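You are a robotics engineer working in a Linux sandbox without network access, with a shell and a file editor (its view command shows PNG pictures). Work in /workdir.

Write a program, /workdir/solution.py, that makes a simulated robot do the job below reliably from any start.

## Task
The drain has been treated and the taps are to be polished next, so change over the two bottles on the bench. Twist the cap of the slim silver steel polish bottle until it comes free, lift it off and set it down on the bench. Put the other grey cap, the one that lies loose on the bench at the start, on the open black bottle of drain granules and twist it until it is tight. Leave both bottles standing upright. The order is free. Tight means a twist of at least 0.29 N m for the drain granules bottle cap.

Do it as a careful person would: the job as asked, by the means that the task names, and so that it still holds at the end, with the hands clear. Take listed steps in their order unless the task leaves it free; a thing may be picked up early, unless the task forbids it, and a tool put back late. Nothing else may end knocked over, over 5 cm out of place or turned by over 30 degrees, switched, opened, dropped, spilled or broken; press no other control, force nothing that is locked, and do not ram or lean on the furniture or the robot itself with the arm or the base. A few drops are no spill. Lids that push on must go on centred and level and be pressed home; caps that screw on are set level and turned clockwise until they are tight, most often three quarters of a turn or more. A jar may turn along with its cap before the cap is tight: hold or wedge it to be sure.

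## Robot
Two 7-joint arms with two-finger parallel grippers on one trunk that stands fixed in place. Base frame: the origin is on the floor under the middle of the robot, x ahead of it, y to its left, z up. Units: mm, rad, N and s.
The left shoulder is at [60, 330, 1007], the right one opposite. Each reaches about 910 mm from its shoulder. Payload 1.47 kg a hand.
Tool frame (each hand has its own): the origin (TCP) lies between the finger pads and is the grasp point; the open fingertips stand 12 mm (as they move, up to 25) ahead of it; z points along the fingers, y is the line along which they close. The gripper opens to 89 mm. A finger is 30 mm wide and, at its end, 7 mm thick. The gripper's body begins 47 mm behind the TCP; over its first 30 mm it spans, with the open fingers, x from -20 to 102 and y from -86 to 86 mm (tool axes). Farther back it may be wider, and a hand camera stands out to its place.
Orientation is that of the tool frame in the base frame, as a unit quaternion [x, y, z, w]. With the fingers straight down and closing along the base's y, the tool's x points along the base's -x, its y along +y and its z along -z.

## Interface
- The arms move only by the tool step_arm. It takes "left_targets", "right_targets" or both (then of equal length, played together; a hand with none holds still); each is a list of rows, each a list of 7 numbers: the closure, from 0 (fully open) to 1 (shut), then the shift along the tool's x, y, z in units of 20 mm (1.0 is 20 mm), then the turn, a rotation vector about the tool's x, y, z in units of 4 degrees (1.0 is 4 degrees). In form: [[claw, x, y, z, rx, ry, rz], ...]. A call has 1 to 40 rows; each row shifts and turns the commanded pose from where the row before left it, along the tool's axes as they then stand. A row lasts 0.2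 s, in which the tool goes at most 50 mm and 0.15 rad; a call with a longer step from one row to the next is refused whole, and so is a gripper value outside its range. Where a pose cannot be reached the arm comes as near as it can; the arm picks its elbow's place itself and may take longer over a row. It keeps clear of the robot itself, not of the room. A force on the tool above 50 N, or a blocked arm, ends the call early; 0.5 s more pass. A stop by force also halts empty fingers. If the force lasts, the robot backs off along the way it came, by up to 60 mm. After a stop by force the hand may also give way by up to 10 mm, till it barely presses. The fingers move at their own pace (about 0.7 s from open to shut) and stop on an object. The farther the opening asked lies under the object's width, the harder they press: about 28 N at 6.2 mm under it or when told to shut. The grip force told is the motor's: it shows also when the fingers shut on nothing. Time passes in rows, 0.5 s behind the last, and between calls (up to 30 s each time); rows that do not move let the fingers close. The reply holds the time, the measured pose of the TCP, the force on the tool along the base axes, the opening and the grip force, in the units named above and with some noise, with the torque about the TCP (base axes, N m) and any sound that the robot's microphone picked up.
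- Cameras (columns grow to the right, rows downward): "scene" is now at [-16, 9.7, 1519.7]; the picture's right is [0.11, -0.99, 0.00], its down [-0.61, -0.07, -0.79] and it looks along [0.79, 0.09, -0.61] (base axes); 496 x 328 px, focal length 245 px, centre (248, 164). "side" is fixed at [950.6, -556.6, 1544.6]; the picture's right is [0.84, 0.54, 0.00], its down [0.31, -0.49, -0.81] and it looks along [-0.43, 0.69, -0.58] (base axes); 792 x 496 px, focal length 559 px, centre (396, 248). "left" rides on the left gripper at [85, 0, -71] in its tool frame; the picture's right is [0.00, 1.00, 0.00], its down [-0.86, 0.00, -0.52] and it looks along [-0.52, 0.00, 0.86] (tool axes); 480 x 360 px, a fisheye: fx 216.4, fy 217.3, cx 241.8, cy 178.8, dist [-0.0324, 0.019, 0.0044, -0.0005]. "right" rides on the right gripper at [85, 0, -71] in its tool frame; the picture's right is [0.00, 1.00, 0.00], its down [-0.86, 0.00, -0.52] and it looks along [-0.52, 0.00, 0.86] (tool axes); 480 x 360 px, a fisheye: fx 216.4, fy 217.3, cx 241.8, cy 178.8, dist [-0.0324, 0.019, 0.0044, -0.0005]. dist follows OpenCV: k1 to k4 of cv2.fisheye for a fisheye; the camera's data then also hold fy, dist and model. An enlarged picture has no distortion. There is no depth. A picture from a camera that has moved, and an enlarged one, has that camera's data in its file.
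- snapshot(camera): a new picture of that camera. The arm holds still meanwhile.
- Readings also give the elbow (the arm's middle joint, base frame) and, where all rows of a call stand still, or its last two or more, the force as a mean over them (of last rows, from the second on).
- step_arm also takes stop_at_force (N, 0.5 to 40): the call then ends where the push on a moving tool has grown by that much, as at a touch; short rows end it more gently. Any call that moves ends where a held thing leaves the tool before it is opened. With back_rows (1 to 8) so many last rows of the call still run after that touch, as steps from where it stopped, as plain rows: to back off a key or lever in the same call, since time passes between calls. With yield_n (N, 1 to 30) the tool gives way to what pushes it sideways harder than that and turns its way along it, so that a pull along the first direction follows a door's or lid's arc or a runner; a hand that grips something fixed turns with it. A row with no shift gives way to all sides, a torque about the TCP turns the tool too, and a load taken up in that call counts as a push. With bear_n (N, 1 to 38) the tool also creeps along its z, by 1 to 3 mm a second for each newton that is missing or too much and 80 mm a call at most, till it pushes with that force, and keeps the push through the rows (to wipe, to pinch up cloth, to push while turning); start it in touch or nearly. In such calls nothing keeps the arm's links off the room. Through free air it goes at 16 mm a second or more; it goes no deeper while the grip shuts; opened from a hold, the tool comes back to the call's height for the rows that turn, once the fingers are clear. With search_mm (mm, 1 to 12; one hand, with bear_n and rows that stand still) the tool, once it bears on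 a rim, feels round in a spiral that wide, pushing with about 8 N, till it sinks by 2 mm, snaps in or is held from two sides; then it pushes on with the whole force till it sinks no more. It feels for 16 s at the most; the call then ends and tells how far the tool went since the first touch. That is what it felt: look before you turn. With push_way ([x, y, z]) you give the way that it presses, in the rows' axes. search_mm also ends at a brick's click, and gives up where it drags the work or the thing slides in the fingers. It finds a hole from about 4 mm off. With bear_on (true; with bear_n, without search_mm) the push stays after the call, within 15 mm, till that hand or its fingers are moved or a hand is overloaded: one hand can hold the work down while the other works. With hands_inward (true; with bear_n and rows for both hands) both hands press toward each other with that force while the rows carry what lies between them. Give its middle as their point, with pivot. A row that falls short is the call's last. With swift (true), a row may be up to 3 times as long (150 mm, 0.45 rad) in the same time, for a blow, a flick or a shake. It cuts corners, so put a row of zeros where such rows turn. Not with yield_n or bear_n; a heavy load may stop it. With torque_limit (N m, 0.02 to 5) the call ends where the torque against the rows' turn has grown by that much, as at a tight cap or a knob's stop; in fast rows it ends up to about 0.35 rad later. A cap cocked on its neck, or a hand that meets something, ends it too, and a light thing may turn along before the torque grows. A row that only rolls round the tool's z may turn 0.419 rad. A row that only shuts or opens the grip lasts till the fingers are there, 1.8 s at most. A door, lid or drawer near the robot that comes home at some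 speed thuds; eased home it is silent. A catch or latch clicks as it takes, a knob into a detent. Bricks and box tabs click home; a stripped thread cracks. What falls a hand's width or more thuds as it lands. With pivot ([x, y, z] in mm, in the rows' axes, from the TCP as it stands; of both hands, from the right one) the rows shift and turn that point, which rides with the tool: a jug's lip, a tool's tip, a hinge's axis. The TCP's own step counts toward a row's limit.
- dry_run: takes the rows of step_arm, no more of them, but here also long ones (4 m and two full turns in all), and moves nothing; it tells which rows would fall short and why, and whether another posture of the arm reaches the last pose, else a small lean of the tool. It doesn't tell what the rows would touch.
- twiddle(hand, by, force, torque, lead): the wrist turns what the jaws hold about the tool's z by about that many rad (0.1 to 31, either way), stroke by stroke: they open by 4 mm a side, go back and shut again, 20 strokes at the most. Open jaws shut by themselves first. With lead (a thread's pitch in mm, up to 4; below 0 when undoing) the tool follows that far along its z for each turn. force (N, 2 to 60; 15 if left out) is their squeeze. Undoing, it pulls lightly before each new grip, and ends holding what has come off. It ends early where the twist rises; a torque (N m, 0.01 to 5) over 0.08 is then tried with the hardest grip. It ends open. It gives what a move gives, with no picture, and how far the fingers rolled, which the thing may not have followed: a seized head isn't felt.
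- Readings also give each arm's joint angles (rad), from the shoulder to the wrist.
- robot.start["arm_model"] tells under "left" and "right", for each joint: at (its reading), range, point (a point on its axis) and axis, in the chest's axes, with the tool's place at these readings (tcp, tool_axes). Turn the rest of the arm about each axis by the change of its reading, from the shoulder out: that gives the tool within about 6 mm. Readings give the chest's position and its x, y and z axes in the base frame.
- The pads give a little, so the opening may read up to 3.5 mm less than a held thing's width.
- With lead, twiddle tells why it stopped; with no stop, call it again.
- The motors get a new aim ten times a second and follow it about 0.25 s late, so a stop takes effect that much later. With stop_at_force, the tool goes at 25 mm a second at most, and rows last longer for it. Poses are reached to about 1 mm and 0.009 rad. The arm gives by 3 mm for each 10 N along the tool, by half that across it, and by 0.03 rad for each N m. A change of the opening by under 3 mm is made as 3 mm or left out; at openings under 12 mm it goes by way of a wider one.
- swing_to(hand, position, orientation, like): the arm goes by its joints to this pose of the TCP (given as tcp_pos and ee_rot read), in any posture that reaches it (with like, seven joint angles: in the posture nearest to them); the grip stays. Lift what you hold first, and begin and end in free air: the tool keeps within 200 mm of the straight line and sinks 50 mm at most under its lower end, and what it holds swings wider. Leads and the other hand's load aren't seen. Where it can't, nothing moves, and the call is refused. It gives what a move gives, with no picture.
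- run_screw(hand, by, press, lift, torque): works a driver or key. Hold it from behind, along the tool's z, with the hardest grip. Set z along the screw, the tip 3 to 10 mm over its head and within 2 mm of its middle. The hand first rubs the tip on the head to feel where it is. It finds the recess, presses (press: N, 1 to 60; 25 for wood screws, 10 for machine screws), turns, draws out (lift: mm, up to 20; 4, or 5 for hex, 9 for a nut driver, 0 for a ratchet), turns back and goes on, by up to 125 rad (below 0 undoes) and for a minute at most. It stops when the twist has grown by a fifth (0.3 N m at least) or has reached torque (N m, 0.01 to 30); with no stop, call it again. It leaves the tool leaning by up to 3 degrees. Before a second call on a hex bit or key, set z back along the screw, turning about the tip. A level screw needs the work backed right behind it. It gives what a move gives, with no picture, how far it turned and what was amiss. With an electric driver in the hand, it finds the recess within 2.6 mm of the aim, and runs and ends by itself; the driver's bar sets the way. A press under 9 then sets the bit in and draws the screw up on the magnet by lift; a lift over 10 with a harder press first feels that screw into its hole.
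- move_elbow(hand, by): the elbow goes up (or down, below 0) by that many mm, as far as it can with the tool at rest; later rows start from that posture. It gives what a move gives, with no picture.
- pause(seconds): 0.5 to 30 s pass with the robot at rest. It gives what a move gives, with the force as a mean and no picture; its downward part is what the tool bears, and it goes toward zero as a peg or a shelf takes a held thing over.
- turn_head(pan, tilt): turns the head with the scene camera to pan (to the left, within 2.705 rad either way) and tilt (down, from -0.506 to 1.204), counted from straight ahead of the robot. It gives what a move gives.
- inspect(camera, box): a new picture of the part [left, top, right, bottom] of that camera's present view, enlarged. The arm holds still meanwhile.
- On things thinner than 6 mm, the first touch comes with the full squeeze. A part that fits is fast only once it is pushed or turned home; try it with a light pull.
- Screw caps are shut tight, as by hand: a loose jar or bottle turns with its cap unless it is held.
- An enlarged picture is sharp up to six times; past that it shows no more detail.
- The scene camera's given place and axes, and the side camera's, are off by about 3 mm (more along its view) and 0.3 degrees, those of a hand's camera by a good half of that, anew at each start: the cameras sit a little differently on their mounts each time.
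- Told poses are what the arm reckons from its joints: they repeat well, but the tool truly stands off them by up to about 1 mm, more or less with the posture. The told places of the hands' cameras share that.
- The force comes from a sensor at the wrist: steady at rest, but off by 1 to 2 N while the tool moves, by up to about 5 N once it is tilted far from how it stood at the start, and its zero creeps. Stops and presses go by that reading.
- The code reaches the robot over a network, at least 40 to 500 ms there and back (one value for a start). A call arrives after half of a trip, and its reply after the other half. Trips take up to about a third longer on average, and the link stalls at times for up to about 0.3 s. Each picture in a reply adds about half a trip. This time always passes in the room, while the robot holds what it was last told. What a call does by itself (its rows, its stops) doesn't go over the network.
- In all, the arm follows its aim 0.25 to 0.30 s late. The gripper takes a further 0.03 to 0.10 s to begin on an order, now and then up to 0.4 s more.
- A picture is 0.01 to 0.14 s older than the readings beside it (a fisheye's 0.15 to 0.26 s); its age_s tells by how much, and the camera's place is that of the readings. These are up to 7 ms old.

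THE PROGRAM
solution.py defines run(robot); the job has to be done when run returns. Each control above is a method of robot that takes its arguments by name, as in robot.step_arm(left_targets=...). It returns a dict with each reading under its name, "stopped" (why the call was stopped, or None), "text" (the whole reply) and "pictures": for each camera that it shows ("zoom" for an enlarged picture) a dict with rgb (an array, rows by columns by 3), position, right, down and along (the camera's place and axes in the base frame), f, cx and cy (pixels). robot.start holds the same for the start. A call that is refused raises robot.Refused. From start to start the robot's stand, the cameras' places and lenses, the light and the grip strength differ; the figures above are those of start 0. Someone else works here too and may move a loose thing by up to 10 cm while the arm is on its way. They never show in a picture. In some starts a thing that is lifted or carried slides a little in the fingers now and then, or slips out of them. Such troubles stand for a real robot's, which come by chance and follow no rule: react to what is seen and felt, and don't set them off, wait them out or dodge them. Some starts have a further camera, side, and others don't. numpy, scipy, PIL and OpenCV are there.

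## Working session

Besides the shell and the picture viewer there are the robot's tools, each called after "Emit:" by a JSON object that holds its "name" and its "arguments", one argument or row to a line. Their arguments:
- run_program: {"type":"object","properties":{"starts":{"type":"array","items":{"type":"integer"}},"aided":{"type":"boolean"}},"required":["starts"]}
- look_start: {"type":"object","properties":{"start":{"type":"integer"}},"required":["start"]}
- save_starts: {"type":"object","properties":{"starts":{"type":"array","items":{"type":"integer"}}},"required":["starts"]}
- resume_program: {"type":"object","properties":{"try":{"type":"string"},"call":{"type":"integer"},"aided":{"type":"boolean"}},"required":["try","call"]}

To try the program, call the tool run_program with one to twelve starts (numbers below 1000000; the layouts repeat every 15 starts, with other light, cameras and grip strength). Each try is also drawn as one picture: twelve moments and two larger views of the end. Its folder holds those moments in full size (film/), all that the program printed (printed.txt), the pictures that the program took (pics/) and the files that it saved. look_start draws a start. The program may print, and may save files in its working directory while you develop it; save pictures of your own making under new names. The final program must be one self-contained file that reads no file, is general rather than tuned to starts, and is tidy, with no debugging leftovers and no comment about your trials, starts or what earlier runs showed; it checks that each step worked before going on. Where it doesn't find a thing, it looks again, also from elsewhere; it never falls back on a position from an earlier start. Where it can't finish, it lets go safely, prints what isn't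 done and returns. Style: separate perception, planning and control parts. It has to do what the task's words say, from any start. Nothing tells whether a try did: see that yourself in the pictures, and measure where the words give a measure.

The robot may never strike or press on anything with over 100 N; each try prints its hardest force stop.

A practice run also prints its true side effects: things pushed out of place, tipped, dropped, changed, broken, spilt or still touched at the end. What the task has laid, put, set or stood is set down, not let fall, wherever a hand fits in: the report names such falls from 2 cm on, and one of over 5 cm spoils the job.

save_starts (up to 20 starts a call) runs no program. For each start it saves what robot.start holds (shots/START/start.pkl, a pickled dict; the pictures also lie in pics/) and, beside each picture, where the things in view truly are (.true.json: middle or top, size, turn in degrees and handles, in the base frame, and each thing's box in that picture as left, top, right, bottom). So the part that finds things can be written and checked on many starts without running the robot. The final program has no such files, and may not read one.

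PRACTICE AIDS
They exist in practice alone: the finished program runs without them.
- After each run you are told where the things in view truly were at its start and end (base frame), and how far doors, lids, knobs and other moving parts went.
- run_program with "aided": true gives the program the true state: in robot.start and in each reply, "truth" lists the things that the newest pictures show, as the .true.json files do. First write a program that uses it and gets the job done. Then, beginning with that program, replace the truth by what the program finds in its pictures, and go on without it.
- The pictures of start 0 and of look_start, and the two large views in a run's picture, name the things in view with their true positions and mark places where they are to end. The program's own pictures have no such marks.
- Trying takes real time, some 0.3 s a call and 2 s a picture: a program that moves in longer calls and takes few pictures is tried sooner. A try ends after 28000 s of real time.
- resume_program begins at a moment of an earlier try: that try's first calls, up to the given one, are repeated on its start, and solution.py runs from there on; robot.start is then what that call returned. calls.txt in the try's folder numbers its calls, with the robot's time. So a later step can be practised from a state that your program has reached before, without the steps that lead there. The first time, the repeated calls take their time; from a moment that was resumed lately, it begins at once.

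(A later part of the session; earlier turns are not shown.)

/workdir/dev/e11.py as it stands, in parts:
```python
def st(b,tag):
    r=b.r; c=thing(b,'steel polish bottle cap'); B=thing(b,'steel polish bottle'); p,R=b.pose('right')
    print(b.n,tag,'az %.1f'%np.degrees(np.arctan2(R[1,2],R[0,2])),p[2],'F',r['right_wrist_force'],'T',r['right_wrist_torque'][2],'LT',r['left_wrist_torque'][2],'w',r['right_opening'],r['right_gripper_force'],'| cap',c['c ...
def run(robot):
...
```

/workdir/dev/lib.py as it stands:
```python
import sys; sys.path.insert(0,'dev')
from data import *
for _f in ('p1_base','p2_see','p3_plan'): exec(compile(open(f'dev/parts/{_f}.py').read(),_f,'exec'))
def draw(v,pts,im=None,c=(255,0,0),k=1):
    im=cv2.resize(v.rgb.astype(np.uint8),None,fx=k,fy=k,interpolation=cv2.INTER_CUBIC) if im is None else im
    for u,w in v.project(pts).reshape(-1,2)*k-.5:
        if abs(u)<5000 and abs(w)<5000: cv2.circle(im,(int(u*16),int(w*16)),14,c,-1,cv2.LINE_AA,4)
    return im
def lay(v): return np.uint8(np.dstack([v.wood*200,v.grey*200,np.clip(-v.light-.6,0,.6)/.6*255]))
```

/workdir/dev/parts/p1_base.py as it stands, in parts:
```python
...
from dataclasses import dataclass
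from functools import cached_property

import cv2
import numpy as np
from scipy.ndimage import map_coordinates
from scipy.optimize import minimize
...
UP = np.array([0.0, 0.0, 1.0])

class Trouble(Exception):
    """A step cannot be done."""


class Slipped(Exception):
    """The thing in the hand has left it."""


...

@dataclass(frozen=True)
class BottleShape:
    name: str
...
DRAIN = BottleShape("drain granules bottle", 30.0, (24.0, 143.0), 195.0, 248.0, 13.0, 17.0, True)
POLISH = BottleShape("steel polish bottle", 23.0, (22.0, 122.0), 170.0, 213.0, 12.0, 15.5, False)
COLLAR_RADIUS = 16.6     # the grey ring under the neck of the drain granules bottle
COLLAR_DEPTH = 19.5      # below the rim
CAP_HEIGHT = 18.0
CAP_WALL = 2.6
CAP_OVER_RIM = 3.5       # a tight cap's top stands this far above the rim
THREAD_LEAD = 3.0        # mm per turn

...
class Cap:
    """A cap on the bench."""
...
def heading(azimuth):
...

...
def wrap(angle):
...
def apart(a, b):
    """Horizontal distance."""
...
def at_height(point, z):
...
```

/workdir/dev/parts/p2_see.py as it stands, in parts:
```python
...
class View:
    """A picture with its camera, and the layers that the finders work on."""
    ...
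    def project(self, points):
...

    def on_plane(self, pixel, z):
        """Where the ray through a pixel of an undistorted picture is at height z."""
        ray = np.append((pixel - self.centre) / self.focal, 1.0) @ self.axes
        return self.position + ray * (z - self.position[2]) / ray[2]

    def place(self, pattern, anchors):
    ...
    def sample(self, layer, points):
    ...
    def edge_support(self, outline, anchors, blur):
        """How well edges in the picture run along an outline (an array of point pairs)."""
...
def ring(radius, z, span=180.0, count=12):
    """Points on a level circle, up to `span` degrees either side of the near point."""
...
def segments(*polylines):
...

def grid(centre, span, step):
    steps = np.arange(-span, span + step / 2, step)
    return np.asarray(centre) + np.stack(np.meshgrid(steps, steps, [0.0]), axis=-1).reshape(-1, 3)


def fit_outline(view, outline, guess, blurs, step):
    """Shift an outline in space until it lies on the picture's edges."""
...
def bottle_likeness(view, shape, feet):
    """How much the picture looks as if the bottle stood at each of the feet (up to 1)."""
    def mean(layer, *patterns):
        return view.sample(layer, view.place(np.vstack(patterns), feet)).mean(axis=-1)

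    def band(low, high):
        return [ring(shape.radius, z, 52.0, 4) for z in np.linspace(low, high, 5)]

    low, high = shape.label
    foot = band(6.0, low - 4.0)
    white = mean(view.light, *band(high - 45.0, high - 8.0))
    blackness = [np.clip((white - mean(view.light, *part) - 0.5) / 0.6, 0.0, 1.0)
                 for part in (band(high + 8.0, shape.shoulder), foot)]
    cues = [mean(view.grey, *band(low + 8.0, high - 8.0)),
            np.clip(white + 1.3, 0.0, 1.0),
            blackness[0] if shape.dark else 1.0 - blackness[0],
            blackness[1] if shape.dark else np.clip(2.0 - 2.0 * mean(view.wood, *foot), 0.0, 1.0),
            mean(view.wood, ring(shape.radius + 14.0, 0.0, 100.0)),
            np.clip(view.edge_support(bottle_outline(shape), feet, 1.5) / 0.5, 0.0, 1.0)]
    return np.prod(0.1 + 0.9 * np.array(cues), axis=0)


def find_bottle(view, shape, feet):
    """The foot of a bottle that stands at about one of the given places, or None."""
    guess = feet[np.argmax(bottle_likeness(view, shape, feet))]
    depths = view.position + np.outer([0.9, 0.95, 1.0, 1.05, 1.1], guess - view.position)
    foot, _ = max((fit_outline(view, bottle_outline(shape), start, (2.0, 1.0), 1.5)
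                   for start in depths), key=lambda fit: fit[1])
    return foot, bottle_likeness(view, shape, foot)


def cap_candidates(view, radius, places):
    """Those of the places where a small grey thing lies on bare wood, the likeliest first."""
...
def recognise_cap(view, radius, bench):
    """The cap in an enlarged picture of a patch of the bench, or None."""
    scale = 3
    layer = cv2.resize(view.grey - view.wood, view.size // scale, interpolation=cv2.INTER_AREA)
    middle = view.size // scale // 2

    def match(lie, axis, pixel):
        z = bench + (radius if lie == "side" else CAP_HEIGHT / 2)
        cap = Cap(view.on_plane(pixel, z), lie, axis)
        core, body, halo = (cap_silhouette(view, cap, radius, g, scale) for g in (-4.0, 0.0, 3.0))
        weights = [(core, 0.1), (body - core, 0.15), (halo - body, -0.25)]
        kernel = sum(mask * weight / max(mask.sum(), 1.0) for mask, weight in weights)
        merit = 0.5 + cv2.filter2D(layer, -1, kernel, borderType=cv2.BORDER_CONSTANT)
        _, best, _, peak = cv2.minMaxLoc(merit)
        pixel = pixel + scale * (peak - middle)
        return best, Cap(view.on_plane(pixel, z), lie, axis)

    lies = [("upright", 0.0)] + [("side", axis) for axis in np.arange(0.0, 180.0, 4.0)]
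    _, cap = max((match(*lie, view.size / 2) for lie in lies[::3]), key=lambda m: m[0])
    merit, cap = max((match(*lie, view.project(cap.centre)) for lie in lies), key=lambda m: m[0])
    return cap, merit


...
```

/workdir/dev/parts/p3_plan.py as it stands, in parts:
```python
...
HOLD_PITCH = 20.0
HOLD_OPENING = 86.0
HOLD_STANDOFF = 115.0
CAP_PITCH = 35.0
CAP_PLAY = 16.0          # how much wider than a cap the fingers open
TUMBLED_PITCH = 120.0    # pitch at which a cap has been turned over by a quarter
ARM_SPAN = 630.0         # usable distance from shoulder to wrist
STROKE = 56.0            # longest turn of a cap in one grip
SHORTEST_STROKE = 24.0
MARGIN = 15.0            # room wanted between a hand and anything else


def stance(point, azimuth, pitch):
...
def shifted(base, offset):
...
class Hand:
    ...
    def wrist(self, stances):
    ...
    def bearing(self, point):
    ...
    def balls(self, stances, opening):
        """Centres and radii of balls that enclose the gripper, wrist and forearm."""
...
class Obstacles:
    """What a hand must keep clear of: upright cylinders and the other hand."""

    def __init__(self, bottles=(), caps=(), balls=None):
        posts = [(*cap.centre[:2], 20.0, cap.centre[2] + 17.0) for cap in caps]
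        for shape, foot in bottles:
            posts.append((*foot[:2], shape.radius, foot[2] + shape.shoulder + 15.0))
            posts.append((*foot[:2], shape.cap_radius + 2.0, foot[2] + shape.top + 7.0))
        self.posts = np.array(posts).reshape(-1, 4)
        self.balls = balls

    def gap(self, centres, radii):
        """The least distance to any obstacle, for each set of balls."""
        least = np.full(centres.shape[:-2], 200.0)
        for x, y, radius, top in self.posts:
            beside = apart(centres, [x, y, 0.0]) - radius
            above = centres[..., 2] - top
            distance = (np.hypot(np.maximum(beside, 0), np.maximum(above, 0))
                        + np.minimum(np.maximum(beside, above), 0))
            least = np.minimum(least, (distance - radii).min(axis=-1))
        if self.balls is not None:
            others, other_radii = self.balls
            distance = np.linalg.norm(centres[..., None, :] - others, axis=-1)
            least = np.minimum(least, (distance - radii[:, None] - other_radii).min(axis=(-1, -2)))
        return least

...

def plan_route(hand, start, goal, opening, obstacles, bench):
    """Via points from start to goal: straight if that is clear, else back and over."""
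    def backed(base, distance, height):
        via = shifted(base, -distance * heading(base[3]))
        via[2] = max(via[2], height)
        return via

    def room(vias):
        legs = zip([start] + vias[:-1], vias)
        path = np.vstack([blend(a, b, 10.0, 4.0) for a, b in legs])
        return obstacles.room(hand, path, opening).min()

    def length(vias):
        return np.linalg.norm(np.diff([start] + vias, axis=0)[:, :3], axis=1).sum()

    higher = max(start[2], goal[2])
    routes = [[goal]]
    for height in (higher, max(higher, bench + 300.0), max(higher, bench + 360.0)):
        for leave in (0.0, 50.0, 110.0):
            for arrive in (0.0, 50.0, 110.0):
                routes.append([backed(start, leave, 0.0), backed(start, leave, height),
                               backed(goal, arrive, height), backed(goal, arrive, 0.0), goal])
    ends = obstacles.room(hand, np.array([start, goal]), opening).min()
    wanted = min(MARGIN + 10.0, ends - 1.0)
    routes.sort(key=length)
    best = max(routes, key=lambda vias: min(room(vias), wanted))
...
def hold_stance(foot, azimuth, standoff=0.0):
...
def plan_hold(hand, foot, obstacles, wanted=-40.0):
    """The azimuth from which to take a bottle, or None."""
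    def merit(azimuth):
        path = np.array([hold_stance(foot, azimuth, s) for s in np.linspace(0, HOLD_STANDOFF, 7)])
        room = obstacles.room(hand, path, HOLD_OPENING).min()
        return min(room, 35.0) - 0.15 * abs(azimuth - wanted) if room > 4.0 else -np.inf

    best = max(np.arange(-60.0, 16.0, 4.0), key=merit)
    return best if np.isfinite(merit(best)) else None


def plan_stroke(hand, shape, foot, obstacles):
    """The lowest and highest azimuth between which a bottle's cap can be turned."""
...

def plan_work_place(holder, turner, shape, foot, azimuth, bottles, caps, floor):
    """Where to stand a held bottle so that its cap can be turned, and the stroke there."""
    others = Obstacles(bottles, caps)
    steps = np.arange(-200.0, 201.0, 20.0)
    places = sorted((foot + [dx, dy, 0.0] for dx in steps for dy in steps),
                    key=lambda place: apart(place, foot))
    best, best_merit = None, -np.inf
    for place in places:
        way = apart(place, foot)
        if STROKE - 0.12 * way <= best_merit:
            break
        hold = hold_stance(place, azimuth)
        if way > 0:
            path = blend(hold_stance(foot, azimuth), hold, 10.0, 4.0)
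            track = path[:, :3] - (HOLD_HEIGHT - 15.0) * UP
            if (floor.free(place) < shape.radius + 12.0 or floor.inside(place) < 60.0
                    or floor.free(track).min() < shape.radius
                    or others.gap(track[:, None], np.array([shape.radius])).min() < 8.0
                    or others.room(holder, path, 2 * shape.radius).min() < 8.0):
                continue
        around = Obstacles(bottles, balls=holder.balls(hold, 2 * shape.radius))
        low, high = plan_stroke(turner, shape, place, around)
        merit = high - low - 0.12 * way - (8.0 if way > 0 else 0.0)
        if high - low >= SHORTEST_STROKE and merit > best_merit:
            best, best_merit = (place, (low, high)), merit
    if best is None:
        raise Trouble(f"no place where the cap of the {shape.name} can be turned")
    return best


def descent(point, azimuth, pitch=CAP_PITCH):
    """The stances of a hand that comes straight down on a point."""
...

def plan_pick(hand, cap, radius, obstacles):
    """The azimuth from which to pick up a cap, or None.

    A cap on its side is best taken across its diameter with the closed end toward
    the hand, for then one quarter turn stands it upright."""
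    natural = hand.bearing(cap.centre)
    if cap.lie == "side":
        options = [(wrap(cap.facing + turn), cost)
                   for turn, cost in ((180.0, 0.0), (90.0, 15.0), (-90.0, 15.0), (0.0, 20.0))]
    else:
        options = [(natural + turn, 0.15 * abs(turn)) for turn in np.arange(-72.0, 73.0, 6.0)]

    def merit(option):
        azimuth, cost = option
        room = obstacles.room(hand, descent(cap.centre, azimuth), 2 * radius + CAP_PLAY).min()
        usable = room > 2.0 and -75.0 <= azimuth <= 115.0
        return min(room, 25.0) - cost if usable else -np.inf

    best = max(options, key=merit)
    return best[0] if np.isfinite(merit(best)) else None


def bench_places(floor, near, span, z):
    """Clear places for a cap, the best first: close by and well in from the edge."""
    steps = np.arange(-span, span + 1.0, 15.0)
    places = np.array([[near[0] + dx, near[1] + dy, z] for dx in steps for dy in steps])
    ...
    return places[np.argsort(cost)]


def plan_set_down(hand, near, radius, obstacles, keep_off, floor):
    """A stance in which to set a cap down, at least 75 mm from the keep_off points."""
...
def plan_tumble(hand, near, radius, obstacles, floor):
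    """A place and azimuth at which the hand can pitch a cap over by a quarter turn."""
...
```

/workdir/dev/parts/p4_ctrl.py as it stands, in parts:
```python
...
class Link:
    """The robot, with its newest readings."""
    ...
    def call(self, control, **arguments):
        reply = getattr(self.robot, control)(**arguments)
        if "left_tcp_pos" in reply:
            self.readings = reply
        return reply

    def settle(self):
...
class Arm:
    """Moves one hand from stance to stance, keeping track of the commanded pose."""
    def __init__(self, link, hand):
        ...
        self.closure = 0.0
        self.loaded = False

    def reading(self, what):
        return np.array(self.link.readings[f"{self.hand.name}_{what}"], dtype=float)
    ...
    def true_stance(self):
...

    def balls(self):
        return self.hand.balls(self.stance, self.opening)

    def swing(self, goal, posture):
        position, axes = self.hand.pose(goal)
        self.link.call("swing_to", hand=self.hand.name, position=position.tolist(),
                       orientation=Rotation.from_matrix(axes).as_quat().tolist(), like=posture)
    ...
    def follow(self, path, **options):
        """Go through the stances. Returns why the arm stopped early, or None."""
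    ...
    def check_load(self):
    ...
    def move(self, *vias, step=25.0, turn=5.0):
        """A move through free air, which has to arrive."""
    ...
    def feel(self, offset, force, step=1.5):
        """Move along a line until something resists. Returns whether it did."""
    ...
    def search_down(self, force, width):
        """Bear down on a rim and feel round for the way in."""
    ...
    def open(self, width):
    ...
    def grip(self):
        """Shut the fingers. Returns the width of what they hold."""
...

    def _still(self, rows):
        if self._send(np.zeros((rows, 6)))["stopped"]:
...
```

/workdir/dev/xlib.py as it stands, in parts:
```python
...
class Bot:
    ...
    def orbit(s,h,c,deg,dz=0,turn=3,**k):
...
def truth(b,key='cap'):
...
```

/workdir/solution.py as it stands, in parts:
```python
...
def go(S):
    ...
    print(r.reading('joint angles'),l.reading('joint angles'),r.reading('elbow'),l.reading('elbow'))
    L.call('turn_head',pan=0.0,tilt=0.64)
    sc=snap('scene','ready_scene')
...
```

```bash
cd /workdir && python - <<'E'
s=open('dev/parts/p1_base.py').read()
s=s.replace('''class Trouble(Exception):
    """A step cannot be done."""


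class Slipped(Exception):
    """The thing in the hand has left it."""
''','''class Trouble(Exception):
    """A step did not work."""
''')
s=s.replace("COLLAR_DEPTH = 19.5 ","COLLAR_DEPTH = 20.0 ").replace("CAP_WALL = 2.6\n","CAP_WALL = 2.6\nCAP_BEVEL = 0.85\n")
s=s.replace("CAP_OVER_RIM = 3.5       # a tight cap's top stands this far above the rim\n","CAP_TIGHT = 3.0          # a tight cap's top stands this far above the rim\nCAP_SEATED = 6.0         # and this far when it rests on the start of the thread\n")
open('dev/parts/p1_base.py','w').write(s)

s=open('dev/parts/p2_see.py').read()
s=s.replace('''    def on_plane(self, pixel, z):
        """Where the ray through a pixel of an undistorted picture is at height z."""
        ray = np.append((pixel - self.centre) / self.focal, 1.0) @ self.axes
        return self.position + ray * (z - self.position[2]) / ray[2]
''','''    def slide(self, point, z):
        """The point at height z that looks the same as the given one."""
        ray = point - self.position
        return self.position + ray * (z - self.position[2]) / ray[2]

    def on_plane(self, pixel, z):
        """The point at height z behind a pixel of an undistorted picture."""
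        ray = np.append((pixel - self.centre) / self.focal, 1.0) @ self.axes
        return self.slide(self.position + ray, z)
''')
s=s.replace('''def grid(centre, span, step):
    steps = np.arange(-span, span + step / 2, step)
    return np.asarray(centre) + np.stack(np.meshgrid(steps, steps, [0.0]), axis=-1).reshape(-1, 3)
''','''def grid(centre, span, step, rises=(0.0,)):
    steps = np.arange(-span, span + step / 2, step)
    return np.asarray(centre) + np.stack(np.meshgrid(steps, steps, rises), axis=-1).reshape(-1, 3)
''')
s=s.replace("            mean(view.wood, ring(shape.radius + 14.0, 0.0, 100.0)),\n","            np.clip(mean(view.wood, ring(shape.radius + 14.0, 0.0, 100.0)) / 0.7, 0.0, 1.0),\n")
s=s.replace('''    return foot, bottle_likeness(view, shape, foot)
''','''    likeness = bottle_likeness(view, shape, foot)
    note("bottle", shape.name[:5], foot, likeness)
    return foot if likeness > 0.68 else None
''')
a=s.index("    return cap, merit")
s=s[:a]+'''    note("cap", cap, merit)
    if merit < 0.74:
        return None
    if cap.lie == "upright" and is_hollow(view, cap.centre + CAP_HEIGHT / 2 * UP, radius):
        cap.lie = "inverted"
    return cap


def is_hollow(view, top, radius):
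    """Whether a round top is a light rim about a darker inside."""
    rim, inside = (view.sample(view.light, top + ring(r, 0.0, count=37))
                   for r in (radius - 0.5 * CAP_WALL, radius - 2.2 * CAP_WALL))
    note("hollow", np.median(rim - inside))
    return np.median(rim - inside) > 0.3


def find_top(view, shape, capped, guess):
    """The middle of a cap's top, or of a bare neck's rim, near the guess, or None."""
    if capped:
        outline = segments(ring(shape.cap_radius - CAP_BEVEL, 0.0, count=73))
    else:
        outline = segments(ring(shape.neck_radius, 0.0, count=49),
                           ring(COLLAR_RADIUS, -COLLAR_DEPTH, 100.0, 33),
                           ring(shape.neck_radius, -COLLAR_DEPTH, 70.0, 21))
    fits = []
    for rise in (-8.0, -4.0, 0.0, 4.0, 8.0):
        places = grid(view.slide(guess, guess[2] + rise), 13.0, 0.65)
        start = places[np.argmax(view.edge_support(outline, places, 3.0))]
        fits.append(fit_outline(view, outline, start, (3.0, 1.5), 0.25))
    top, support = max(fits, key=lambda fit: fit[1])
    note("top", capped, top, top - guess, support)
    return top if support > 0.4 and abs(top[2] - guess[2]) < 14.0 else None


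def wears_cap(view, top):
    """Whether a bottle's top is a grey cap rather than a dark mouth."""
    note("wears", np.median(view.sample(view.light, grid(top, 6.0, 2.0))))
    return np.median(view.sample(view.light, grid(top, 6.0, 2.0))) > -1.0


class Bench:
    """A map of the bench top: where it is bare, and how far it is to its edge."""
    CELL = 5.0
    CORNER = np.array([350.0, -750.0])
    CELLS = (150, 300)

    def __init__(self, view, height, feet):
        self.height = height
        plane = self.CORNER + self.CELL * np.moveaxis(np.indices(self.CELLS), 0, -1)
        points = np.dstack([plane, np.full(self.CELLS, height)])
        bare = (view.sample(view.wood, points) > 0.5) & (view.sample(view.light, points) > -0.35)
        bare = cv2.medianBlur(bare.astype(np.uint8), 3)
        outlines, _ = cv2.findContours(bare, cv2.RETR_EXTERNAL, cv2.CHAIN_APPROX_SIMPLE)
        if not outlines:
            raise Trouble("the bench top was not found")
        whole = np.zeros_like(bare)
        cv2.fillConvexPoly(whole, cv2.convexHull(max(outlines, key=cv2.contourArea)), 1)
        for shape, foot in feet.items():
            bare[apart(points, foot) < shape.radius + 22.0] = 1
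        self._free, self._inside = (self.CELL * distance_transform_edt(m) for m in (bare, whole))

    def _read(self, layer, points):
        cells = (np.reshape(points, (-1, 3))[:, :2] - self.CORNER) / self.CELL
        return map_coordinates(layer, cells.T, order=1).reshape(np.shape(points)[:-1])

    def free(self, points):
        return self._read(self._free, points)

    def inside(self, points):
        return self._read(self._inside, points)


class Eyes:
    """Takes pictures."""

    def __init__(self, link):
        self.link = link

    def wide(self, camera):
        self.link.settle()
        return View(self.link.call("snapshot", camera=camera)["pictures"][camera])

    def enlarged(self, camera, wide, point, span):
        """The part of a wide view that shows `span` mm either side of a point."""
        half = wide.focal[0] * span / np.linalg.norm(point - wide.position)
        half = np.minimum(half, wide.size / 2)
        middle = np.clip(wide.project(point), half, wide.size - half)
        box = np.round([*(middle - half), *(middle + half)]).astype(int).tolist()
        return View(self.link.call("inspect", camera=camera, box=box)["pictures"]["zoom"])

    def close_up(self, camera, point, span):
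        return self.enlarged(camera, self.wide(camera), point, span)


'''
open('dev/parts/p2_see.py','w').write(s)
s=open('dev/parts/p1_base.py').read()
s=s.replace("from scipy.ndimage import map_coordinates","from scipy.ndimage import distance_transform_edt, map_coordinates")
open('dev/parts/p1_base.py','w').write(s)

s=open('dev/parts/p3_plan.py').read()
s=s.replace("ARM_SPAN = 630.0","ARM_SPAN = 635.0")
s=s.replace("MARGIN = 15.0            # room wanted between a hand and anything else\n","MARGIN = 15.0            # room wanted between a hand and anything else\nARM_MARGIN = 25.0        # more room, which the robot keeps between its arms\n")
s=s.replace('''    def __init__(self, bottles=(), caps=(), balls=None):
        posts = [(*cap.centre[:2], 20.0, cap.centre[2] + 17.0) for cap in caps]
        for shape, foot in bottles:
''','''    def __init__(self, feet, balls=None):
        posts = []
        for shape, foot in feet.items():
''').replace('"""What a hand must keep clear of: upright cylinders and the other hand."""','"""What a hand must keep clear of: the bottles and the other hand."""')
s=s.replace("distance = np.linalg.norm(centres[..., None, :] - others, axis=-1)\n","distance = np.linalg.norm(centres[..., None, :] - others, axis=-1) - ARM_MARGIN\n")
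s=s.replace("def plan_work_place(holder, turner, shape, foot, azimuth, bottles, caps, floor):","def plan_work_place(holder, turner, shape, foot, azimuth, other_feet, floor):").replace("others = Obstacles(bottles, caps)","others = Obstacles(other_feet)").replace("around = Obstacles(bottles, balls=holder.balls(hold, 2 * shape.radius))","around = Obstacles(other_feet, holder.balls(hold, 2 * shape.radius))")
s=s.replace('''    """The azimuth from which to take a bottle, or None."""''','''    """The azimuth from which to take a bottle."""''').replace('''    best = max(np.arange(-60.0, 16.0, 4.0), key=merit)
    return best if np.isfinite(merit(best)) else None
''','''    best = max(np.arange(-60.0, 16.0, 4.0), key=merit)
    if not np.isfinite(merit(best)):
        raise Trouble("the bottle cannot be reached")
    return best
''')
a=s.index("def plan_pick"); b=s.index("def bench_places")
s=s[:a]+'''def plan_pick(hand, cap, radius, obstacles):
    """The azimuth from which to pick up a cap.

    A cap on its side is best taken along its axis, for then it can be turned over
    at once; else it is taken by its two ends."""
    natural = hand.bearing(cap.centre)
    if cap.lie == "side":
        options = [(wrap(cap.axis + turn), 20.0 * (turn % 180 != 0)) for turn in (0, 90, 180, 270)]
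    else:
        options = [(natural + turn, 0.0) for turn in np.arange(-72.0, 73.0, 6.0)]

    def merit(option):
        azimuth, cost = option
        room = obstacles.room(hand, descent(cap.centre, azimuth), 2 * radius + CAP_PLAY).min()
        usable = room > 2.0 and -75.0 <= azimuth <= 115.0
        return min(room, 25.0) - cost - 0.1 * abs(azimuth - natural) if usable else -np.inf

    best = max(options, key=merit)
    if not np.isfinite(merit(best)):
        raise Trouble("the cap cannot be reached")
    return best[0]


'''+s[b:]
s=s.replace('''@dataclass
class Hand:''','''def orbit(start, axis, angle):
    """Stances that carry a cap along its thread by an angle, in even steps."""
    turns = np.linspace(0.0, angle, int(np.ceil(abs(angle) / 3.0)) + 1)[1:]
    offset = (start[:3] - axis) * [1.0, 1.0, 0.0]
    points = start[:3] - offset + Rotation.from_rotvec(np.outer(turns, UP), True).apply(offset)
    return np.array([stance(point + THREAD_LEAD * turn / 360.0 * UP, start[3] + turn, start[4])
                     for point, turn in zip(points, turns)])


@dataclass
class Hand:''')
s=s.replace("floor","bench").replace("def plan_route(hand, start, goal, opening, obstacles, bench):","def plan_route(hand, start, goal, opening, obstacles, floor):").replace("max(higher, bench + 300.0), max(higher, bench + 360.0)","max(higher, floor + 300.0), max(higher, floor + 360.0)")
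open('dev/parts/p3_plan.py','w').write(s)

s=open('dev/parts/p4_ctrl.py').read()
s=s.replace('''        reply = getattr(self.robot, control)(**arguments)
''','''        try:
            reply = getattr(self.robot, control)(**arguments)
        except self.robot.Refused as refusal:
            raise Trouble(f"{control} was refused: {refusal}") from refusal
''')
s=s.replace('''            self.loaded = False
            raise Slipped
''','''            self.loaded = False
            raise Trouble(f"what the {self.hand.name} hand held has slipped out of it")
''')
s=s.replace('''    def balls(self):
        return self.hand.balls(self.stance, self.opening)
''','''    def balls(self):
        """The hand as an obstacle, with the forearm where it really is."""
        centres, radii = self.hand.balls(self.stance, self.opening)
        forearm = np.linspace(self.hand.wrist(self.stance), self.reading("elbow"), 6)
        return np.vstack([centres, forearm]), np.r_[radii, np.full(len(forearm), 55.0)]
''')
open('dev/parts/p4_ctrl.py','w').write(s)
E
cat > dev/parts/p5_job.py <<'E'
# =============================================================================
# The job
# =============================================================================

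HOLDER = Hand("left", np.array([60.0, 330.0, 1007.0]), False, np.array([0.0, 0.0, 4.0]))
TURNER = Hand("right", np.array([60.0, -330.0, 1007.0]), True, np.array([-9.9, 0.0, 17.9]))
HOLDER_READY = stance([480.0, 340.0, 1200.0], -40.0, HOLD_PITCH)
TURNER_READY = stance([480.0, -330.0, 1200.0], 10.0, CAP_PITCH)
HOLDER_POSTURE = [-1.8, 0.8, 1.8, 2.5, -0.1, 0.0, 2.2]
TURNER_POSTURE = [0.26, -0.5, -0.24, 2.44, 0.14, 0.04, -0.23]
LOOKOUTS = [stance([580.0, -60.0, 1200.0], 15.0, 45.0), stance([720.0, -230.0, 1200.0], 50.0, 45.0),
            stance([640.0, 110.0, 1200.0], 30.0, 45.0), TURNER_READY]
WORK_AREA = np.array([700.0, 0.0, 860.0])    # the middle of what both hands reach

ATTEMPTS = 6
HOVER = 40.0             # height of the work point over a rim, before and after the work
TIP_DROP = 6.3           # how far the open fingertips reach below the work point
TOUCH = 4.0              # N
SNUG, TIGHT_ENOUGH, TIGHT = 0.15, 0.38, 0.5      # N m
FEWEST_DEGREES = 160.0   # a cap that stops sooner is cocked
MOST_DEGREES = 720.0


@dataclass
class Neck:
    """The top of a held bottle, as the right hand's camera has measured it."""
    shape: BottleShape
    top: np.ndarray          # the height is in the camera's terms
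    capped: bool
    camera_error: complex    # ahead + 1j * to the left of the hand
    low: float               # the azimuths between which the hand can turn the cap
    high: float


class Job:
    """The steps of the job. Each can be begun again from a fresh look at the bench."""

    def __init__(self, robot):
        self.link = Link(robot)
        self.eyes = Eyes(self.link)
        self.holder = Arm(self.link, HOLDER)
        self.turner = Arm(self.link, TURNER)
        self.unfolded = False
        self.feet = {}           # where the bottles stand
        self.homes = {}          # where they stood when first taken
        self.bench = None
        self.held = None         # the bottle in the left hand
        self.screwed = 0.0       # degrees that the drain cap has been turned on
        self.polish_open = False

    # ---- The two halves -----------------------------------------------------

    def close_drain(self):
        cap = self.find_cap(DRAIN)
        if cap:
            cap = self.right_cap(DRAIN, cap)
        neck = self.take_bottle(DRAIN)
        if not neck.capped:
            if not cap:
                raise Trouble("the loose cap was not found")
            cap = self.approach_cap(DRAIN, cap)
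            if cap.lie != "upright":
                raise Trouble("the loose cap has been turned over")
            self.pick_cap(DRAIN, cap)
            self.seat_cap(neck)
        self.tighten_cap(neck)
        self.put_back_bottle()

    def open_polish(self):
        cap = self.find_cap(POLISH) if self.polish_open else None
        if not cap:
            neck = self.take_bottle(POLISH)
            if not neck.capped:
                raise Trouble("its cap has been lost from sight")
            self.unscrew_cap(neck)
            self.polish_open = True
            cap = self.approach_cap(POLISH, self.set_down_cap())
            self.put_back_bottle()
            self.withdraw()
        self.right_cap(POLISH, cap)

    def tidy_up(self):
        """Bring back a bottle that a slip has left away from its place."""
        for shape, home in self.homes.items():
            if apart(self.feet[shape], home) > 35.0:
                self.hold_bottle(shape)
                self.put_back_bottle()

    def attempt(self, step):
        """Do a step, beginning again after a setback. Returns what kept it undone, or None."""
        trouble = None
        for _ in range(ATTEMPTS):
            try:
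                self.withdraw()
                self.survey()
                step()
                return None
            except Trouble as setback:
                trouble = setback
                print(f"Setback: {setback}.")
        return trouble

    # ---- Getting about ------------------------------------------------------

    def feet_but(self, shape):
        return {other: foot for other, foot in self.feet.items() if other is not shape}

    def obstacles(self, arm, but=None):
        other = self.holder if arm is self.turner else self.turner
        return Obstacles(self.feet_but(but), other.balls())

    def go(self, arm, goal):
        floor = self.bench.height if self.bench else 0.0
        route = plan_route(arm.hand, arm.stance, goal, arm.opening, self.obstacles(arm), floor)
        arm.move(*route, step=15.0 if arm.loaded else 25.0)

    def withdraw(self):
        """Let go of everything safely and bring both hands to their ready stances."""
        if not self.unfolded:
            self.turner.swing(TURNER_READY, TURNER_POSTURE)
            self.holder.swing(HOLDER_READY, HOLDER_POSTURE)
            self.unfolded = True
        if self.turner.loaded:
            self.set_down_cap()
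        self.let_go_of_cap()
        self.let_go_of_bottle()
        self.go(self.turner, TURNER_READY)
        self.go(self.holder, HOLDER_READY)

    # ---- Looking ------------------------------------------------------------

    def views(self):
        """Wide views of the bench, from one place after another."""
        yield "right", self.eyes.wide("right")
        yield "scene", self.eyes.wide("scene")
        for lookout in LOOKOUTS:
            if self.obstacles(self.turner).room(TURNER, lookout, self.turner.opening) > MARGIN:
                self.go(self.turner, lookout)
                yield "right", self.eyes.wide("right")

    def survey(self):
        """Find both bottles, and map the bench."""
        self.link.call("turn_head", pan=0.0, tilt=0.64)
        scene = self.eyes.wide("scene")
        first = self.eyes.enlarged("scene", scene, WORK_AREA + 80.0 * UP, 380.0)
        feet = {}
        for view in chain([first], (view for _, view in self.views())):
            for shape in (DRAIN, POLISH):
                if shape not in feet:
                    self.look_for_bottle(view, shape, feet)
            if len(feet) == 2:
                break
        else:
            missing = DRAIN if DRAIN not in feet else POLISH
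            raise Trouble(f"the {missing.name} is not seen standing on the bench")
        self.feet = feet
        self.bench = Bench(scene, feet[DRAIN][2], feet)

    def look_for_bottle(self, view, shape, feet):
        known = [foot[2] for foot in feet.values()] + ([self.bench.height] if self.bench else [])
        heights = known[:1] or WORK_AREA[2] + np.arange(-90.0, 91.0, 30.0)
        places = grid(at_height(WORK_AREA, 0.0), 420.0, 7.0, heights)
        places = places[abs(places[:, 0] - WORK_AREA[0]) < 240.0]
        for foot in feet.values():
            places = places[apart(places, foot) > 45.0]
        foot = find_bottle(view, shape, places)
        if foot is not None:
            feet[shape] = view.slide(foot, known[0]) if known else foot

    def find_cap(self, shape):
        """A loose cap anywhere on the bench, or None."""
        places = grid(at_height(WORK_AREA, self.bench.height + CAP_HEIGHT / 2), 700.0, 4.0)
        places = places[(self.bench.inside(places) > 0.0) & (places[:, 0] < WORK_AREA[0] + 280.0)]
        for bottle, foot in self.feet.items():
            places = places[apart(places, foot) > bottle.radius + 5.0]
        for camera, view in self.views():
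            for place in cap_candidates(view, shape.cap_radius, places):
                close = self.eyes.enlarged(camera, view, place, 45.0)
                cap = recognise_cap(close, shape.cap_radius, self.bench.height)
                if cap:
                    return cap
        return None

    def set_bench_height(self, height):
        self.bench.height = height
        self.feet = {shape: at_height(foot, height) for shape, foot in self.feet.items()}

    # ---- The left hand and the bottles --------------------------------------

    def hold_bottle(self, shape):
        arm, foot = self.holder, self.feet[shape]
        azimuth = plan_hold(HOLDER, foot, self.obstacles(arm, but=shape))
        arm.open(HOLD_OPENING)
        self.go(arm, hold_stance(foot, azimuth, HOLD_STANDOFF))
        seen = find_bottle(self.eyes.wide("left"), shape, grid(foot, 24.0, 3.0, range(-12, 13, 4)))
        if seen is None or apart(seen, foot) > 35.0:
            raise Trouble(f"the {shape.name} is no longer where it was seen")
        if not self.homes:
            self.set_bench_height(seen[2])
        foot = self.feet[shape] = at_height(seen, self.bench.height)
        self.homes.setdefault(shape, foot)
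        self.held = shape
        arm.move(hold_stance(foot, azimuth, HOLD_STANDOFF), hold_stance(foot, azimuth), step=12.0)
        arm.take(2 * shape.radius)

    def carry_bottle(self, place):
        """Carry the held bottle just clear of the bench, and let it find its feet again."""
        arm, shape = self.holder, self.held
        start = arm.stance
        goal = shifted(start, (place - self.feet[shape]) * [1.0, 1.0, 0.0])
        try:
            arm.move(shifted(start, 4.0 * UP), shifted(goal, 4.0 * UP), step=8.0)
            arm.feel(-9.0 * UP, TOUCH, step=1.0)
        finally:
            self.feet[shape] = at_height(arm.stance, self.bench.height)
        arm.open(HOLD_OPENING)
        arm.move(goal)
        arm.take(2 * shape.radius)

    def take_bottle(self, shape):
        """Hold a bottle where the right hand can work on it, and measure its top."""
        self.hold_bottle(shape)
        place, stroke = plan_work_place(HOLDER, TURNER, shape, self.feet[shape],
                                        self.holder.stance[3], self.feet_but(shape), self.bench)
        note("work place", place, stroke)
        if apart(place, self.feet[shape]) > 1.0:
            self.carry_bottle(place)
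        return self.measure_neck(shape, *stroke)

    def put_back_bottle(self):
        self.let_go_of_cap()
        if apart(self.feet[self.held], self.homes[self.held]) > 15.0:
            self.go(self.turner, TURNER_READY)
            self.carry_bottle(self.homes[self.held])
        self.let_go_of_bottle()

    def let_go_of_bottle(self):
        if self.held:
            self.held = None
            self.holder.open(HOLD_OPENING)
            back = -HOLD_STANDOFF * heading(self.holder.stance[3])
            self.holder.move(shifted(self.holder.stance, back), step=15.0)

    # ---- The right hand and a cap on the bench ------------------------------

    def approach_cap(self, shape, cap):
        """Go over a cap and look at it closely, following it if it has moved."""
        arm, radius = self.turner, shape.cap_radius
        arm.open(2 * radius + CAP_PLAY)
        for _ in range(5):
            azimuth = plan_pick(TURNER, cap, radius, self.obstacles(arm))
            self.go(arm, stance(cap.centre + 55.0 * UP - 45.0 * heading(azimuth), azimuth,
                                CAP_PITCH))
            view = self.eyes.close_up("right", cap.centre, 42.0)
            seen = recognise_cap(view, radius, self.bench.height)
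            if seen and seen.lie == cap.lie and apart(seen.centre, cap.centre) < 12.0:
                return seen
            cap = seen or self.find_cap(shape)
            if not cap:
                break
        raise Trouble("the cap has been lost from sight")

    def pick_cap(self, shape, cap):
        """Feel for the bench beside a cap, grip the cap just above it, and lift."""
        arm = self.turner
        azimuth = plan_pick(TURNER, cap, shape.cap_radius, self.obstacles(arm))
        point = cap.centre - (6.5 * heading(azimuth) if cap.lie == "side" else 0.0)
        above = stance(at_height(point, self.bench.height + 48.0), azimuth, CAP_PITCH)
        arm.move(above, shifted(above, -18.0 * UP), step=15.0)
        touched = arm.feel(-34.0 * UP, TOUCH)
        height = arm.true_stance[2] - TIP_DROP
        note("bench", height, self.bench.height)
        if not touched or abs(height - self.bench.height) > 9.0:
            raise Trouble("the fingers did not come down on the bench beside the cap")
        self.set_bench_height(height)
        arm.move(stance(at_height(point, height + CAP_HEIGHT / 2), azimuth, CAP_PITCH))
        by_ends = cap.lie == "side" and abs(heading(cap.axis) @ heading(azimuth)) < 0.5
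        arm.take(CAP_HEIGHT if by_ends else 2 * shape.cap_radius)
        arm.move(shifted(arm.stance, 25.0 * UP), step=12.0)
        return by_ends

    def lower_cap(self):
        """Put the held cap straight down on the bench."""
        if not self.turner.feel(-38.0 * UP, TOUCH):
            raise Trouble("the cap did not meet the bench")
        self.let_go_of_cap()

    def set_down_cap(self):
        """Carry the held cap to a bare place, off the way that a held bottle must go back."""
        arm = self.turner
        way_back = [foot for foot in self.feet.values()]
        if self.held:
            way_back.extend(np.linspace(self.feet[self.held], self.homes[self.held], 8))
        goal = plan_set_down(TURNER, arm.stance[:3], DRAIN.cap_radius, self.obstacles(arm),
                             np.array(way_back), self.bench)
        note("set down", goal)
        self.go(arm, shifted(goal, 25.0 * UP))
        self.lower_cap()
        return Cap(goal[:3])

    def right_cap(self, shape, cap):
        """See to it that a cap lies closed end up, turning it over a quarter at a time."""
        arm = self.turner
        for _ in range(6):
            if cap.lie != "upright":
                cap = self.approach_cap(shape, cap)
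            if cap.lie == "upright":
                return cap
            place, azimuth = plan_tumble(TURNER, cap.centre, shape.cap_radius,
                                         self.obstacles(arm), self.bench)
            above = place + 20.0 * UP
            if self.pick_cap(shape, cap):
                self.go(arm, stance(above, azimuth - 90.0, CAP_PITCH))
            else:
                self.go(arm, stance(above, azimuth, CAP_PITCH))
                arm.move(stance(above, azimuth, TUMBLED_PITCH), turn=6.0)
            self.lower_cap()
            cap = self.approach_cap(shape, Cap(place))
        raise Trouble("the cap could not be turned upright")

    def let_go_of_cap(self):
        """Open the right hand and lift it clear of where it has been working."""
        arm = self.turner
        if arm.closure == 1.0:
            arm.open(2 * DRAIN.cap_radius + CAP_PLAY)
        if self.bench and arm.stance[2] < self.bench.height + 45.0:
            above = at_height(arm.stance, self.bench.height + 65.0)
            arm.move(stance(above, *arm.stance[3:]), stance(above, arm.stance[3], CAP_PITCH))
        self.rise_from_neck()

    # ---- The right hand and a cap on a bottle -------------------------------

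    def rise_from_neck(self):
        for shape, foot in self.feet.items():
            rise = foot[2] + shape.top + HOVER - self.turner.stance[2]
            if apart(foot, self.turner.stance[:3]) < 30.0 and rise > 3.0:
                self.turner.move(shifted(self.turner.stance, rise * UP), step=8.0)

    def measure_neck(self, shape, low, high):
        """Look down on the held bottle from both ends of the stroke.

        The camera's own error turns with the hand, so two views tell it apart from
        the bottle's place."""
        arm = self.turner
        arm.open(2 * shape.cap_radius + CAP_PLAY)
        rim = self.feet[shape] + shape.top * UP
        tops, turns = [], []
        for azimuth in (low, high) if shape is DRAIN else (high, low):
            self.go(arm, stance(rim + HOVER * UP, azimuth, CAP_PITCH))
            view = self.eyes.close_up("right", rim, 38.0)
            capped = wears_cap(view, rim)
            top = find_top(view, shape, capped, rim + capped * CAP_TIGHT * UP)
            if top is None:
                raise Trouble(f"the top of the {shape.name} was not made out")
            rim = at_height(top, rim[2])
            tops.append(top)
            turns.append(np.exp(1j * np.radians(azimuth)))
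        first, second = (complex(*top[:2]) for top in tops)
        error = (second - first) / (turns[1] - turns[0])
        axis = first - error * turns[0]
        note("axis", np.round(axis, 1), "camera error", np.round(error, 1))
        if abs(error) > 8.0:
            raise Trouble(f"the top of the {shape.name} did not keep still")
        top = np.array([axis.real, axis.imag, np.mean(tops, axis=0)[2]])
        return Neck(shape, top, capped, error, low, high)

    def seat_cap(self, neck):
        """Centre the held cap over the neck by sight, and let it down on to the thread."""
        arm = self.turner
        rim = at_height(neck.top, self.bench.height + neck.shape.top)
        self.go(arm, stance(rim + HOVER * UP, neck.high, CAP_PITCH))
        arm.move(stance(rim + (CAP_HEIGHT / 2 + 9.0) * UP, neck.high, CAP_PITCH), step=8.0)
        expected = arm.stance[:3] + CAP_HEIGHT / 2 * UP
        top = find_top(self.eyes.close_up("right", expected, 28.0), neck.shape, True, expected)
        if top is None or apart(top, expected) > 11.0:
            raise Trouble("the cap has shifted in the fingers")
        error = neck.camera_error * np.exp(1j * np.radians(neck.high))
        offset = neck.top - top + [error.real, error.imag, 0.0]
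        seated = arm.true_stance[2] + offset[2] + CAP_SEATED
        arm.move(shifted(arm.stance, offset * [1.0, 1.0, 0.0]))
        arm.feel((seated - 5.0 - arm.stance[2]) * UP, 3.0)
        note("seat", offset, "short by", arm.true_stance[2] - seated)
        if arm.true_stance[2] - seated > 4.0:
            arm.search_down(6.0, 4.0)
            note("searched, short by", arm.true_stance[2] - seated)
        if abs(arm.true_stance[2] - seated) > 4.0:
            raise Trouble("the cap did not go down over the neck")
        arm.loaded = False
        self.screwed = 0.0

    def regrip_cap(self, neck, azimuth, top):
        """Take a new grip on a cap whose top is `top` above the rim. Returns the idle twist."""
        arm, shape = self.turner, neck.shape
        height = self.bench.height + shape.top + top - CAP_HEIGHT / 2
        arm.open(2 * shape.cap_radius + CAP_PLAY)
        arm.move(stance(at_height(neck.top, height), azimuth, CAP_PITCH), step=8.0, turn=6.0)
        idle = self.twist(neck)
        arm.take(2 * shape.cap_radius, lifting=False)
        return idle

    def twist(self, neck):
        """The clockwise twist on a cap, as both wrists feel it, in N m."""
        self.link.settle()
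        self.holder.check_load()
        return (self.turner.torque_about(neck.top) - self.holder.torque_about(neck.top)) / 2

    def tighten_cap(self, neck):
        """Turn the cap clockwise, stroke by stroke, and finish in small steps by the twist."""
        arm = self.turner

        def regrip():
            top = max(CAP_SEATED - THREAD_LEAD * self.screwed / 360.0, CAP_TIGHT)
            return self.regrip_cap(neck, neck.high, top)

        idle = self.twist(neck) if arm.closure == 1.0 else regrip()
        twists, snug = [0.0], False
        while max(twists) < TIGHT and sum(twist >= TIGHT_ENOUGH for twist in twists) < 8:
            if self.screwed > MOST_DEGREES or len(twists) > 80:
                break
            if arm.stance[3] < neck.low + 2.0:
                idle = regrip()
            before = arm.true_stance[3]
            if snug:
                stopped = arm.follow(orbit(arm.stance, neck.top, -2.5))
            else:
                path = orbit(arm.stance, neck.top, neck.low - arm.stance[3])
                stopped = arm.follow(path, torque_limit=0.2)
            twists.append(self.twist(neck) - idle)
            self.screwed += before - arm.true_stance[3]
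            snug = bool(stopped) or twists[-1] > SNUG
            note("turned", self.screwed, "twist", twists[-1], arm.reading("wrist_force"))
        if max(twists) < TIGHT_ENOUGH or self.screwed < FEWEST_DEGREES:
            self.unscrew_cap(neck, first_pull=0.0)
            raise Trouble("the cap did not run down its thread to a tight stop")

    def unscrew_cap(self, neck, first_pull=160.0):
        """Turn the cap anticlockwise until a light pull lifts it off."""
        arm = self.turner
        turned = 0.0
        while turned < MOST_DEGREES:
            top = min(CAP_TIGHT + THREAD_LEAD * turned / 360.0, CAP_SEATED)
            self.regrip_cap(neck, neck.low, top)
            arm.follow(orbit(arm.stance, neck.top, neck.high - neck.low))
            turned += arm.true_stance[3] - neck.low
            note("undone", turned, arm.reading("wrist_force"))
            if turned >= first_pull:
                arm.loaded = True
                if not arm.feel(16.0 * UP, TOUCH):
                    self.rise_from_neck()
                    return
                arm.loaded = False
        raise Trouble(f"the cap of the {neck.shape.name} does not come free")


def run(robot):
    job = Job(robot)
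    steps = {"capping the drain granules bottle": job.close_drain,
             "uncapping the steel polish bottle": job.open_polish,
             "leaving both bottles upright in their places": job.tidy_up}
    undone = {what: job.attempt(step) for what, step in steps.items()}
    try:
        job.withdraw()
    except Trouble as trouble:
        undone["taking the hands clear"] = trouble
    for what, trouble in undone.items():
        print(f"Not done: {what}: {trouble}." if trouble else f"Done: {what}.")
E
python - <<'E'
import re
s=open('/workdir/dev/parts/p4_ctrl.py').read()
s=s.replace('''    def _still(self, rows):''','''    def take(self, width, lifting=True):
        """Grip a thing of known width."""
        if abs(self.grip() - (width - 1.5)) > 4.0:
            raise Trouble(f"the {self.hand.name} hand did not get hold of what it reached for")
        self.loaded = lifting

    def torque_about(self, axis):
        """The torque on the hand about an upright axis, in N m."""
        lever = (self.reading("tcp_pos") - axis) / 1000.0
        return self.reading("wrist_torque")[2] + np.cross(lever, self.reading("wrist_force"))[2]

    def _still(self, rows):''')
open('/workdir/dev/parts/p4_ctrl.py','w').write(s)
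s=open('/workdir/dev/parts/p1_base.py').read()
s=s.replace("from functools import cached_property\n","from functools import cached_property\nfrom itertools import chain\n")
open('/workdir/dev/parts/p1_base.py','w').write(s)
E
cat > dev/devtail.py <<'E'


import pickle,sys
np.set_printoptions(precision=1,suppress=True,linewidth=200)
_LOG=open('notes.txt','w'); _S=[None]
def note(*a):
    f=lambda x:('%.2f'%x) if isinstance(x,(float,np.floating)) else str(x)
    print('[%s]'%(_S[0].n if _S[0] else ''),*[f(x) for x in a],file=_LOG,flush=True)
class Spy:
    def __init__(s,robot):
        s.r=robot; s.start=robot.start; s.Refused=robot.Refused; s.log=[]; s.n=0; s.truth={}; s.last=robot.start; s.see(robot.start); _S[0]=s
    def see(s,rep):
        s.fresh={t['name']:t for t in rep.get('truth',[]) if 'bottle' in t['name']}
        for n,t in s.fresh.items():
            o=s.truth.get(n)
            if _S[0] and (o is None or np.linalg.norm(np.subtract(o['centre'],t['centre']))>8 or abs(o['tilt']-t['tilt'])>3) and 'inspect' in s.name+'inspect': note('      TRUTH',n[:5],n[-3:],t['centre'],t['tilt'])
        s.truth.update(s.fresh)
    def __getattr__(s,name):
        f=getattr(s.r,name)
        def g(**k):
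            s.name=name; rep=f(**k); s.n+=1; s.see(rep)
            if 'left_tcp_pos' in rep: s.last=rep
            if rep.get('stopped') and 'as much as was asked' not in rep['stopped']: note('   STOP',name,rep['stopped'][:100])
            for l in rep['text'].split('\n'):
                if any(w in l for w in('sound','short','thud','click','crack','heard')): note('   TEXT',l[:170])
            for c,p in rep.get('pictures',{}).items():
                q=dict(p); q['rgb']=cv2.imencode('.png',p['rgb'])[1]
                fr=sys._getframe(1); tag=''
                while fr and len(tag)<60:
                    if fr.f_code.co_name not in('call','wide','enlarged','close_up','views','<genexpr>'): tag=fr.f_code.co_name; break
                    fr=fr.f_back
                s.log.append(dict(tag=tag+'_'+name[:4],n=s.n,cam=k.get('camera'),pic=q,truth=dict(s.truth),fresh=list(s.fresh),read={a:b for a,b in s.last.items() if a.startswith(('left_','right_'))}))
            return rep
        return g
_run=run; _print=print
def print(*a,**k):
    if 'file' not in k: note('PRINT',*a)
    _print(*a,**k)
def run(robot):
    S=Spy(robot)
    try: _run(S)
    finally: pickle.dump(S.log,open('log.pkl','wb'))
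E
cat > dev/build.sh <<'E'
#!/bin/bash
cd /workdir
cat dev/parts/p1_base.py dev/parts/p2_see.py dev/parts/p3_plan.py dev/parts/p4_ctrl.py dev/parts/p5_job.py > /tmp/all.py
if [ "$1" = final ]; then grep -v '^ *note(' /tmp/all.py > solution.py; else cat /tmp/all.py dev/devtail.py $2 > solution.py; fi
python -c "compile(open('solution.py').read(),'s','exec')"; python -m pyflakes solution.py 2>/dev/null | head
E
chmod +x dev/build.sh; dev/build.sh; sed -i "s/^for _f in/def note(*a): pass\nfor _f in/" dev/lib.py; tail -3 dev/parts/p3_plan.py | cat -A | cut -c1-60; wc -l solution.py
```

```text
    raise Trouble("no free place on the bench to turn the ca
$
$
1327 solution.py
```

Emit:
{"name": "run_program", "arguments": {
  "starts": [2],
  "aided": true
}}

```text
start 2: the program ran to its end; ended at 367 s after 234 calls; force stops 0; side effects: none; picture: runs/017_start2/film.png
truly, at the start (base frame, mm): steel polish bottle middle [740.0, 200.0, 966.0], turned -90.0 degrees; drain granules bottle middle [740.0, -20.0, 984.0], turned -90.0 degrees
truly, at the end (base frame, mm): steel polish bottle middle [745.0, 204.0, 966.0], turned -84.0 degrees; drain granules bottle middle [741.0, -20.0, 984.0], turned -89.0 degrees; steel polish bottle cap middle [745.0, 204.0, 1067.0], turned -84.0 degrees; drain granules bottle cap middle [717.0, -246.0, 869.0], turned -119.0 degrees
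truly, parts that move: bench third top drawer slides from 0 (shut) to 400 (open) mm: 0 at the start, 0 to 0 on the way, 0 at the end; straightener arm turns from 0 (shut) to 9 (open) degrees: 9 at the start, 9 to 9 on the way, 9 at the end; roller heater switch slides from 0 (shut) to 18 (open) mm: 0 at the start, 0 to 0 on the way, 0 at the end; brush washer pad turns from 0 (shut) to 360 (open) degrees: 0 at the start, 0 to 0 on the way, 0 at the end; bench second top drawer slides from 0 (shut) to 400 (open) mm: 0 at the start, 0 to 0 on the way, 0 at the end; ultraviolet steriliser box start button slides from 0 (shut) to 3 (open) mm: -0 at the start, -0 to -0 on the way, -0 at the end; wax warmer dial turns from 0 (shut) to 180 (open) degrees: 0 at the start, 0 to 0 on the way, 0 at the end; brush washer switch slides from 0 (shut) to 18 (open) mm: 0 at the start, 0 to 0 on the way, 0 at the end
Setback: the right hand did not get where it was sent: None.
Setback: the right hand did not get where it was sent: None.
Setback: the right hand did not get where it was sent: None.
Setback: the right hand did not get where it was sent: None.
Setback: the right hand did not get where it was sent: None.
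Setback: the right hand did not get where it was sent: None.
Setback: no place where the cap of the steel polish bottle can be turned.
Setback: no place where the cap of the steel polish bottle can be turned.
Setback: no place where the cap of the steel polish bottle can be turned.
Setback: no place where the cap of the steel polish bottle can be turned.
Setback: no place where the cap of the steel polish bottle can be turned.
Setback: no place where the cap of the steel polish bottle can be turned.
Not done: capping the drain granules bottle: the right hand did not get where it was sent: None.
Not done: uncapping the steel polish bottle: no place where the cap of the steel polish bottle can be turned.
Done: leaving both bottles upright in their places.
```

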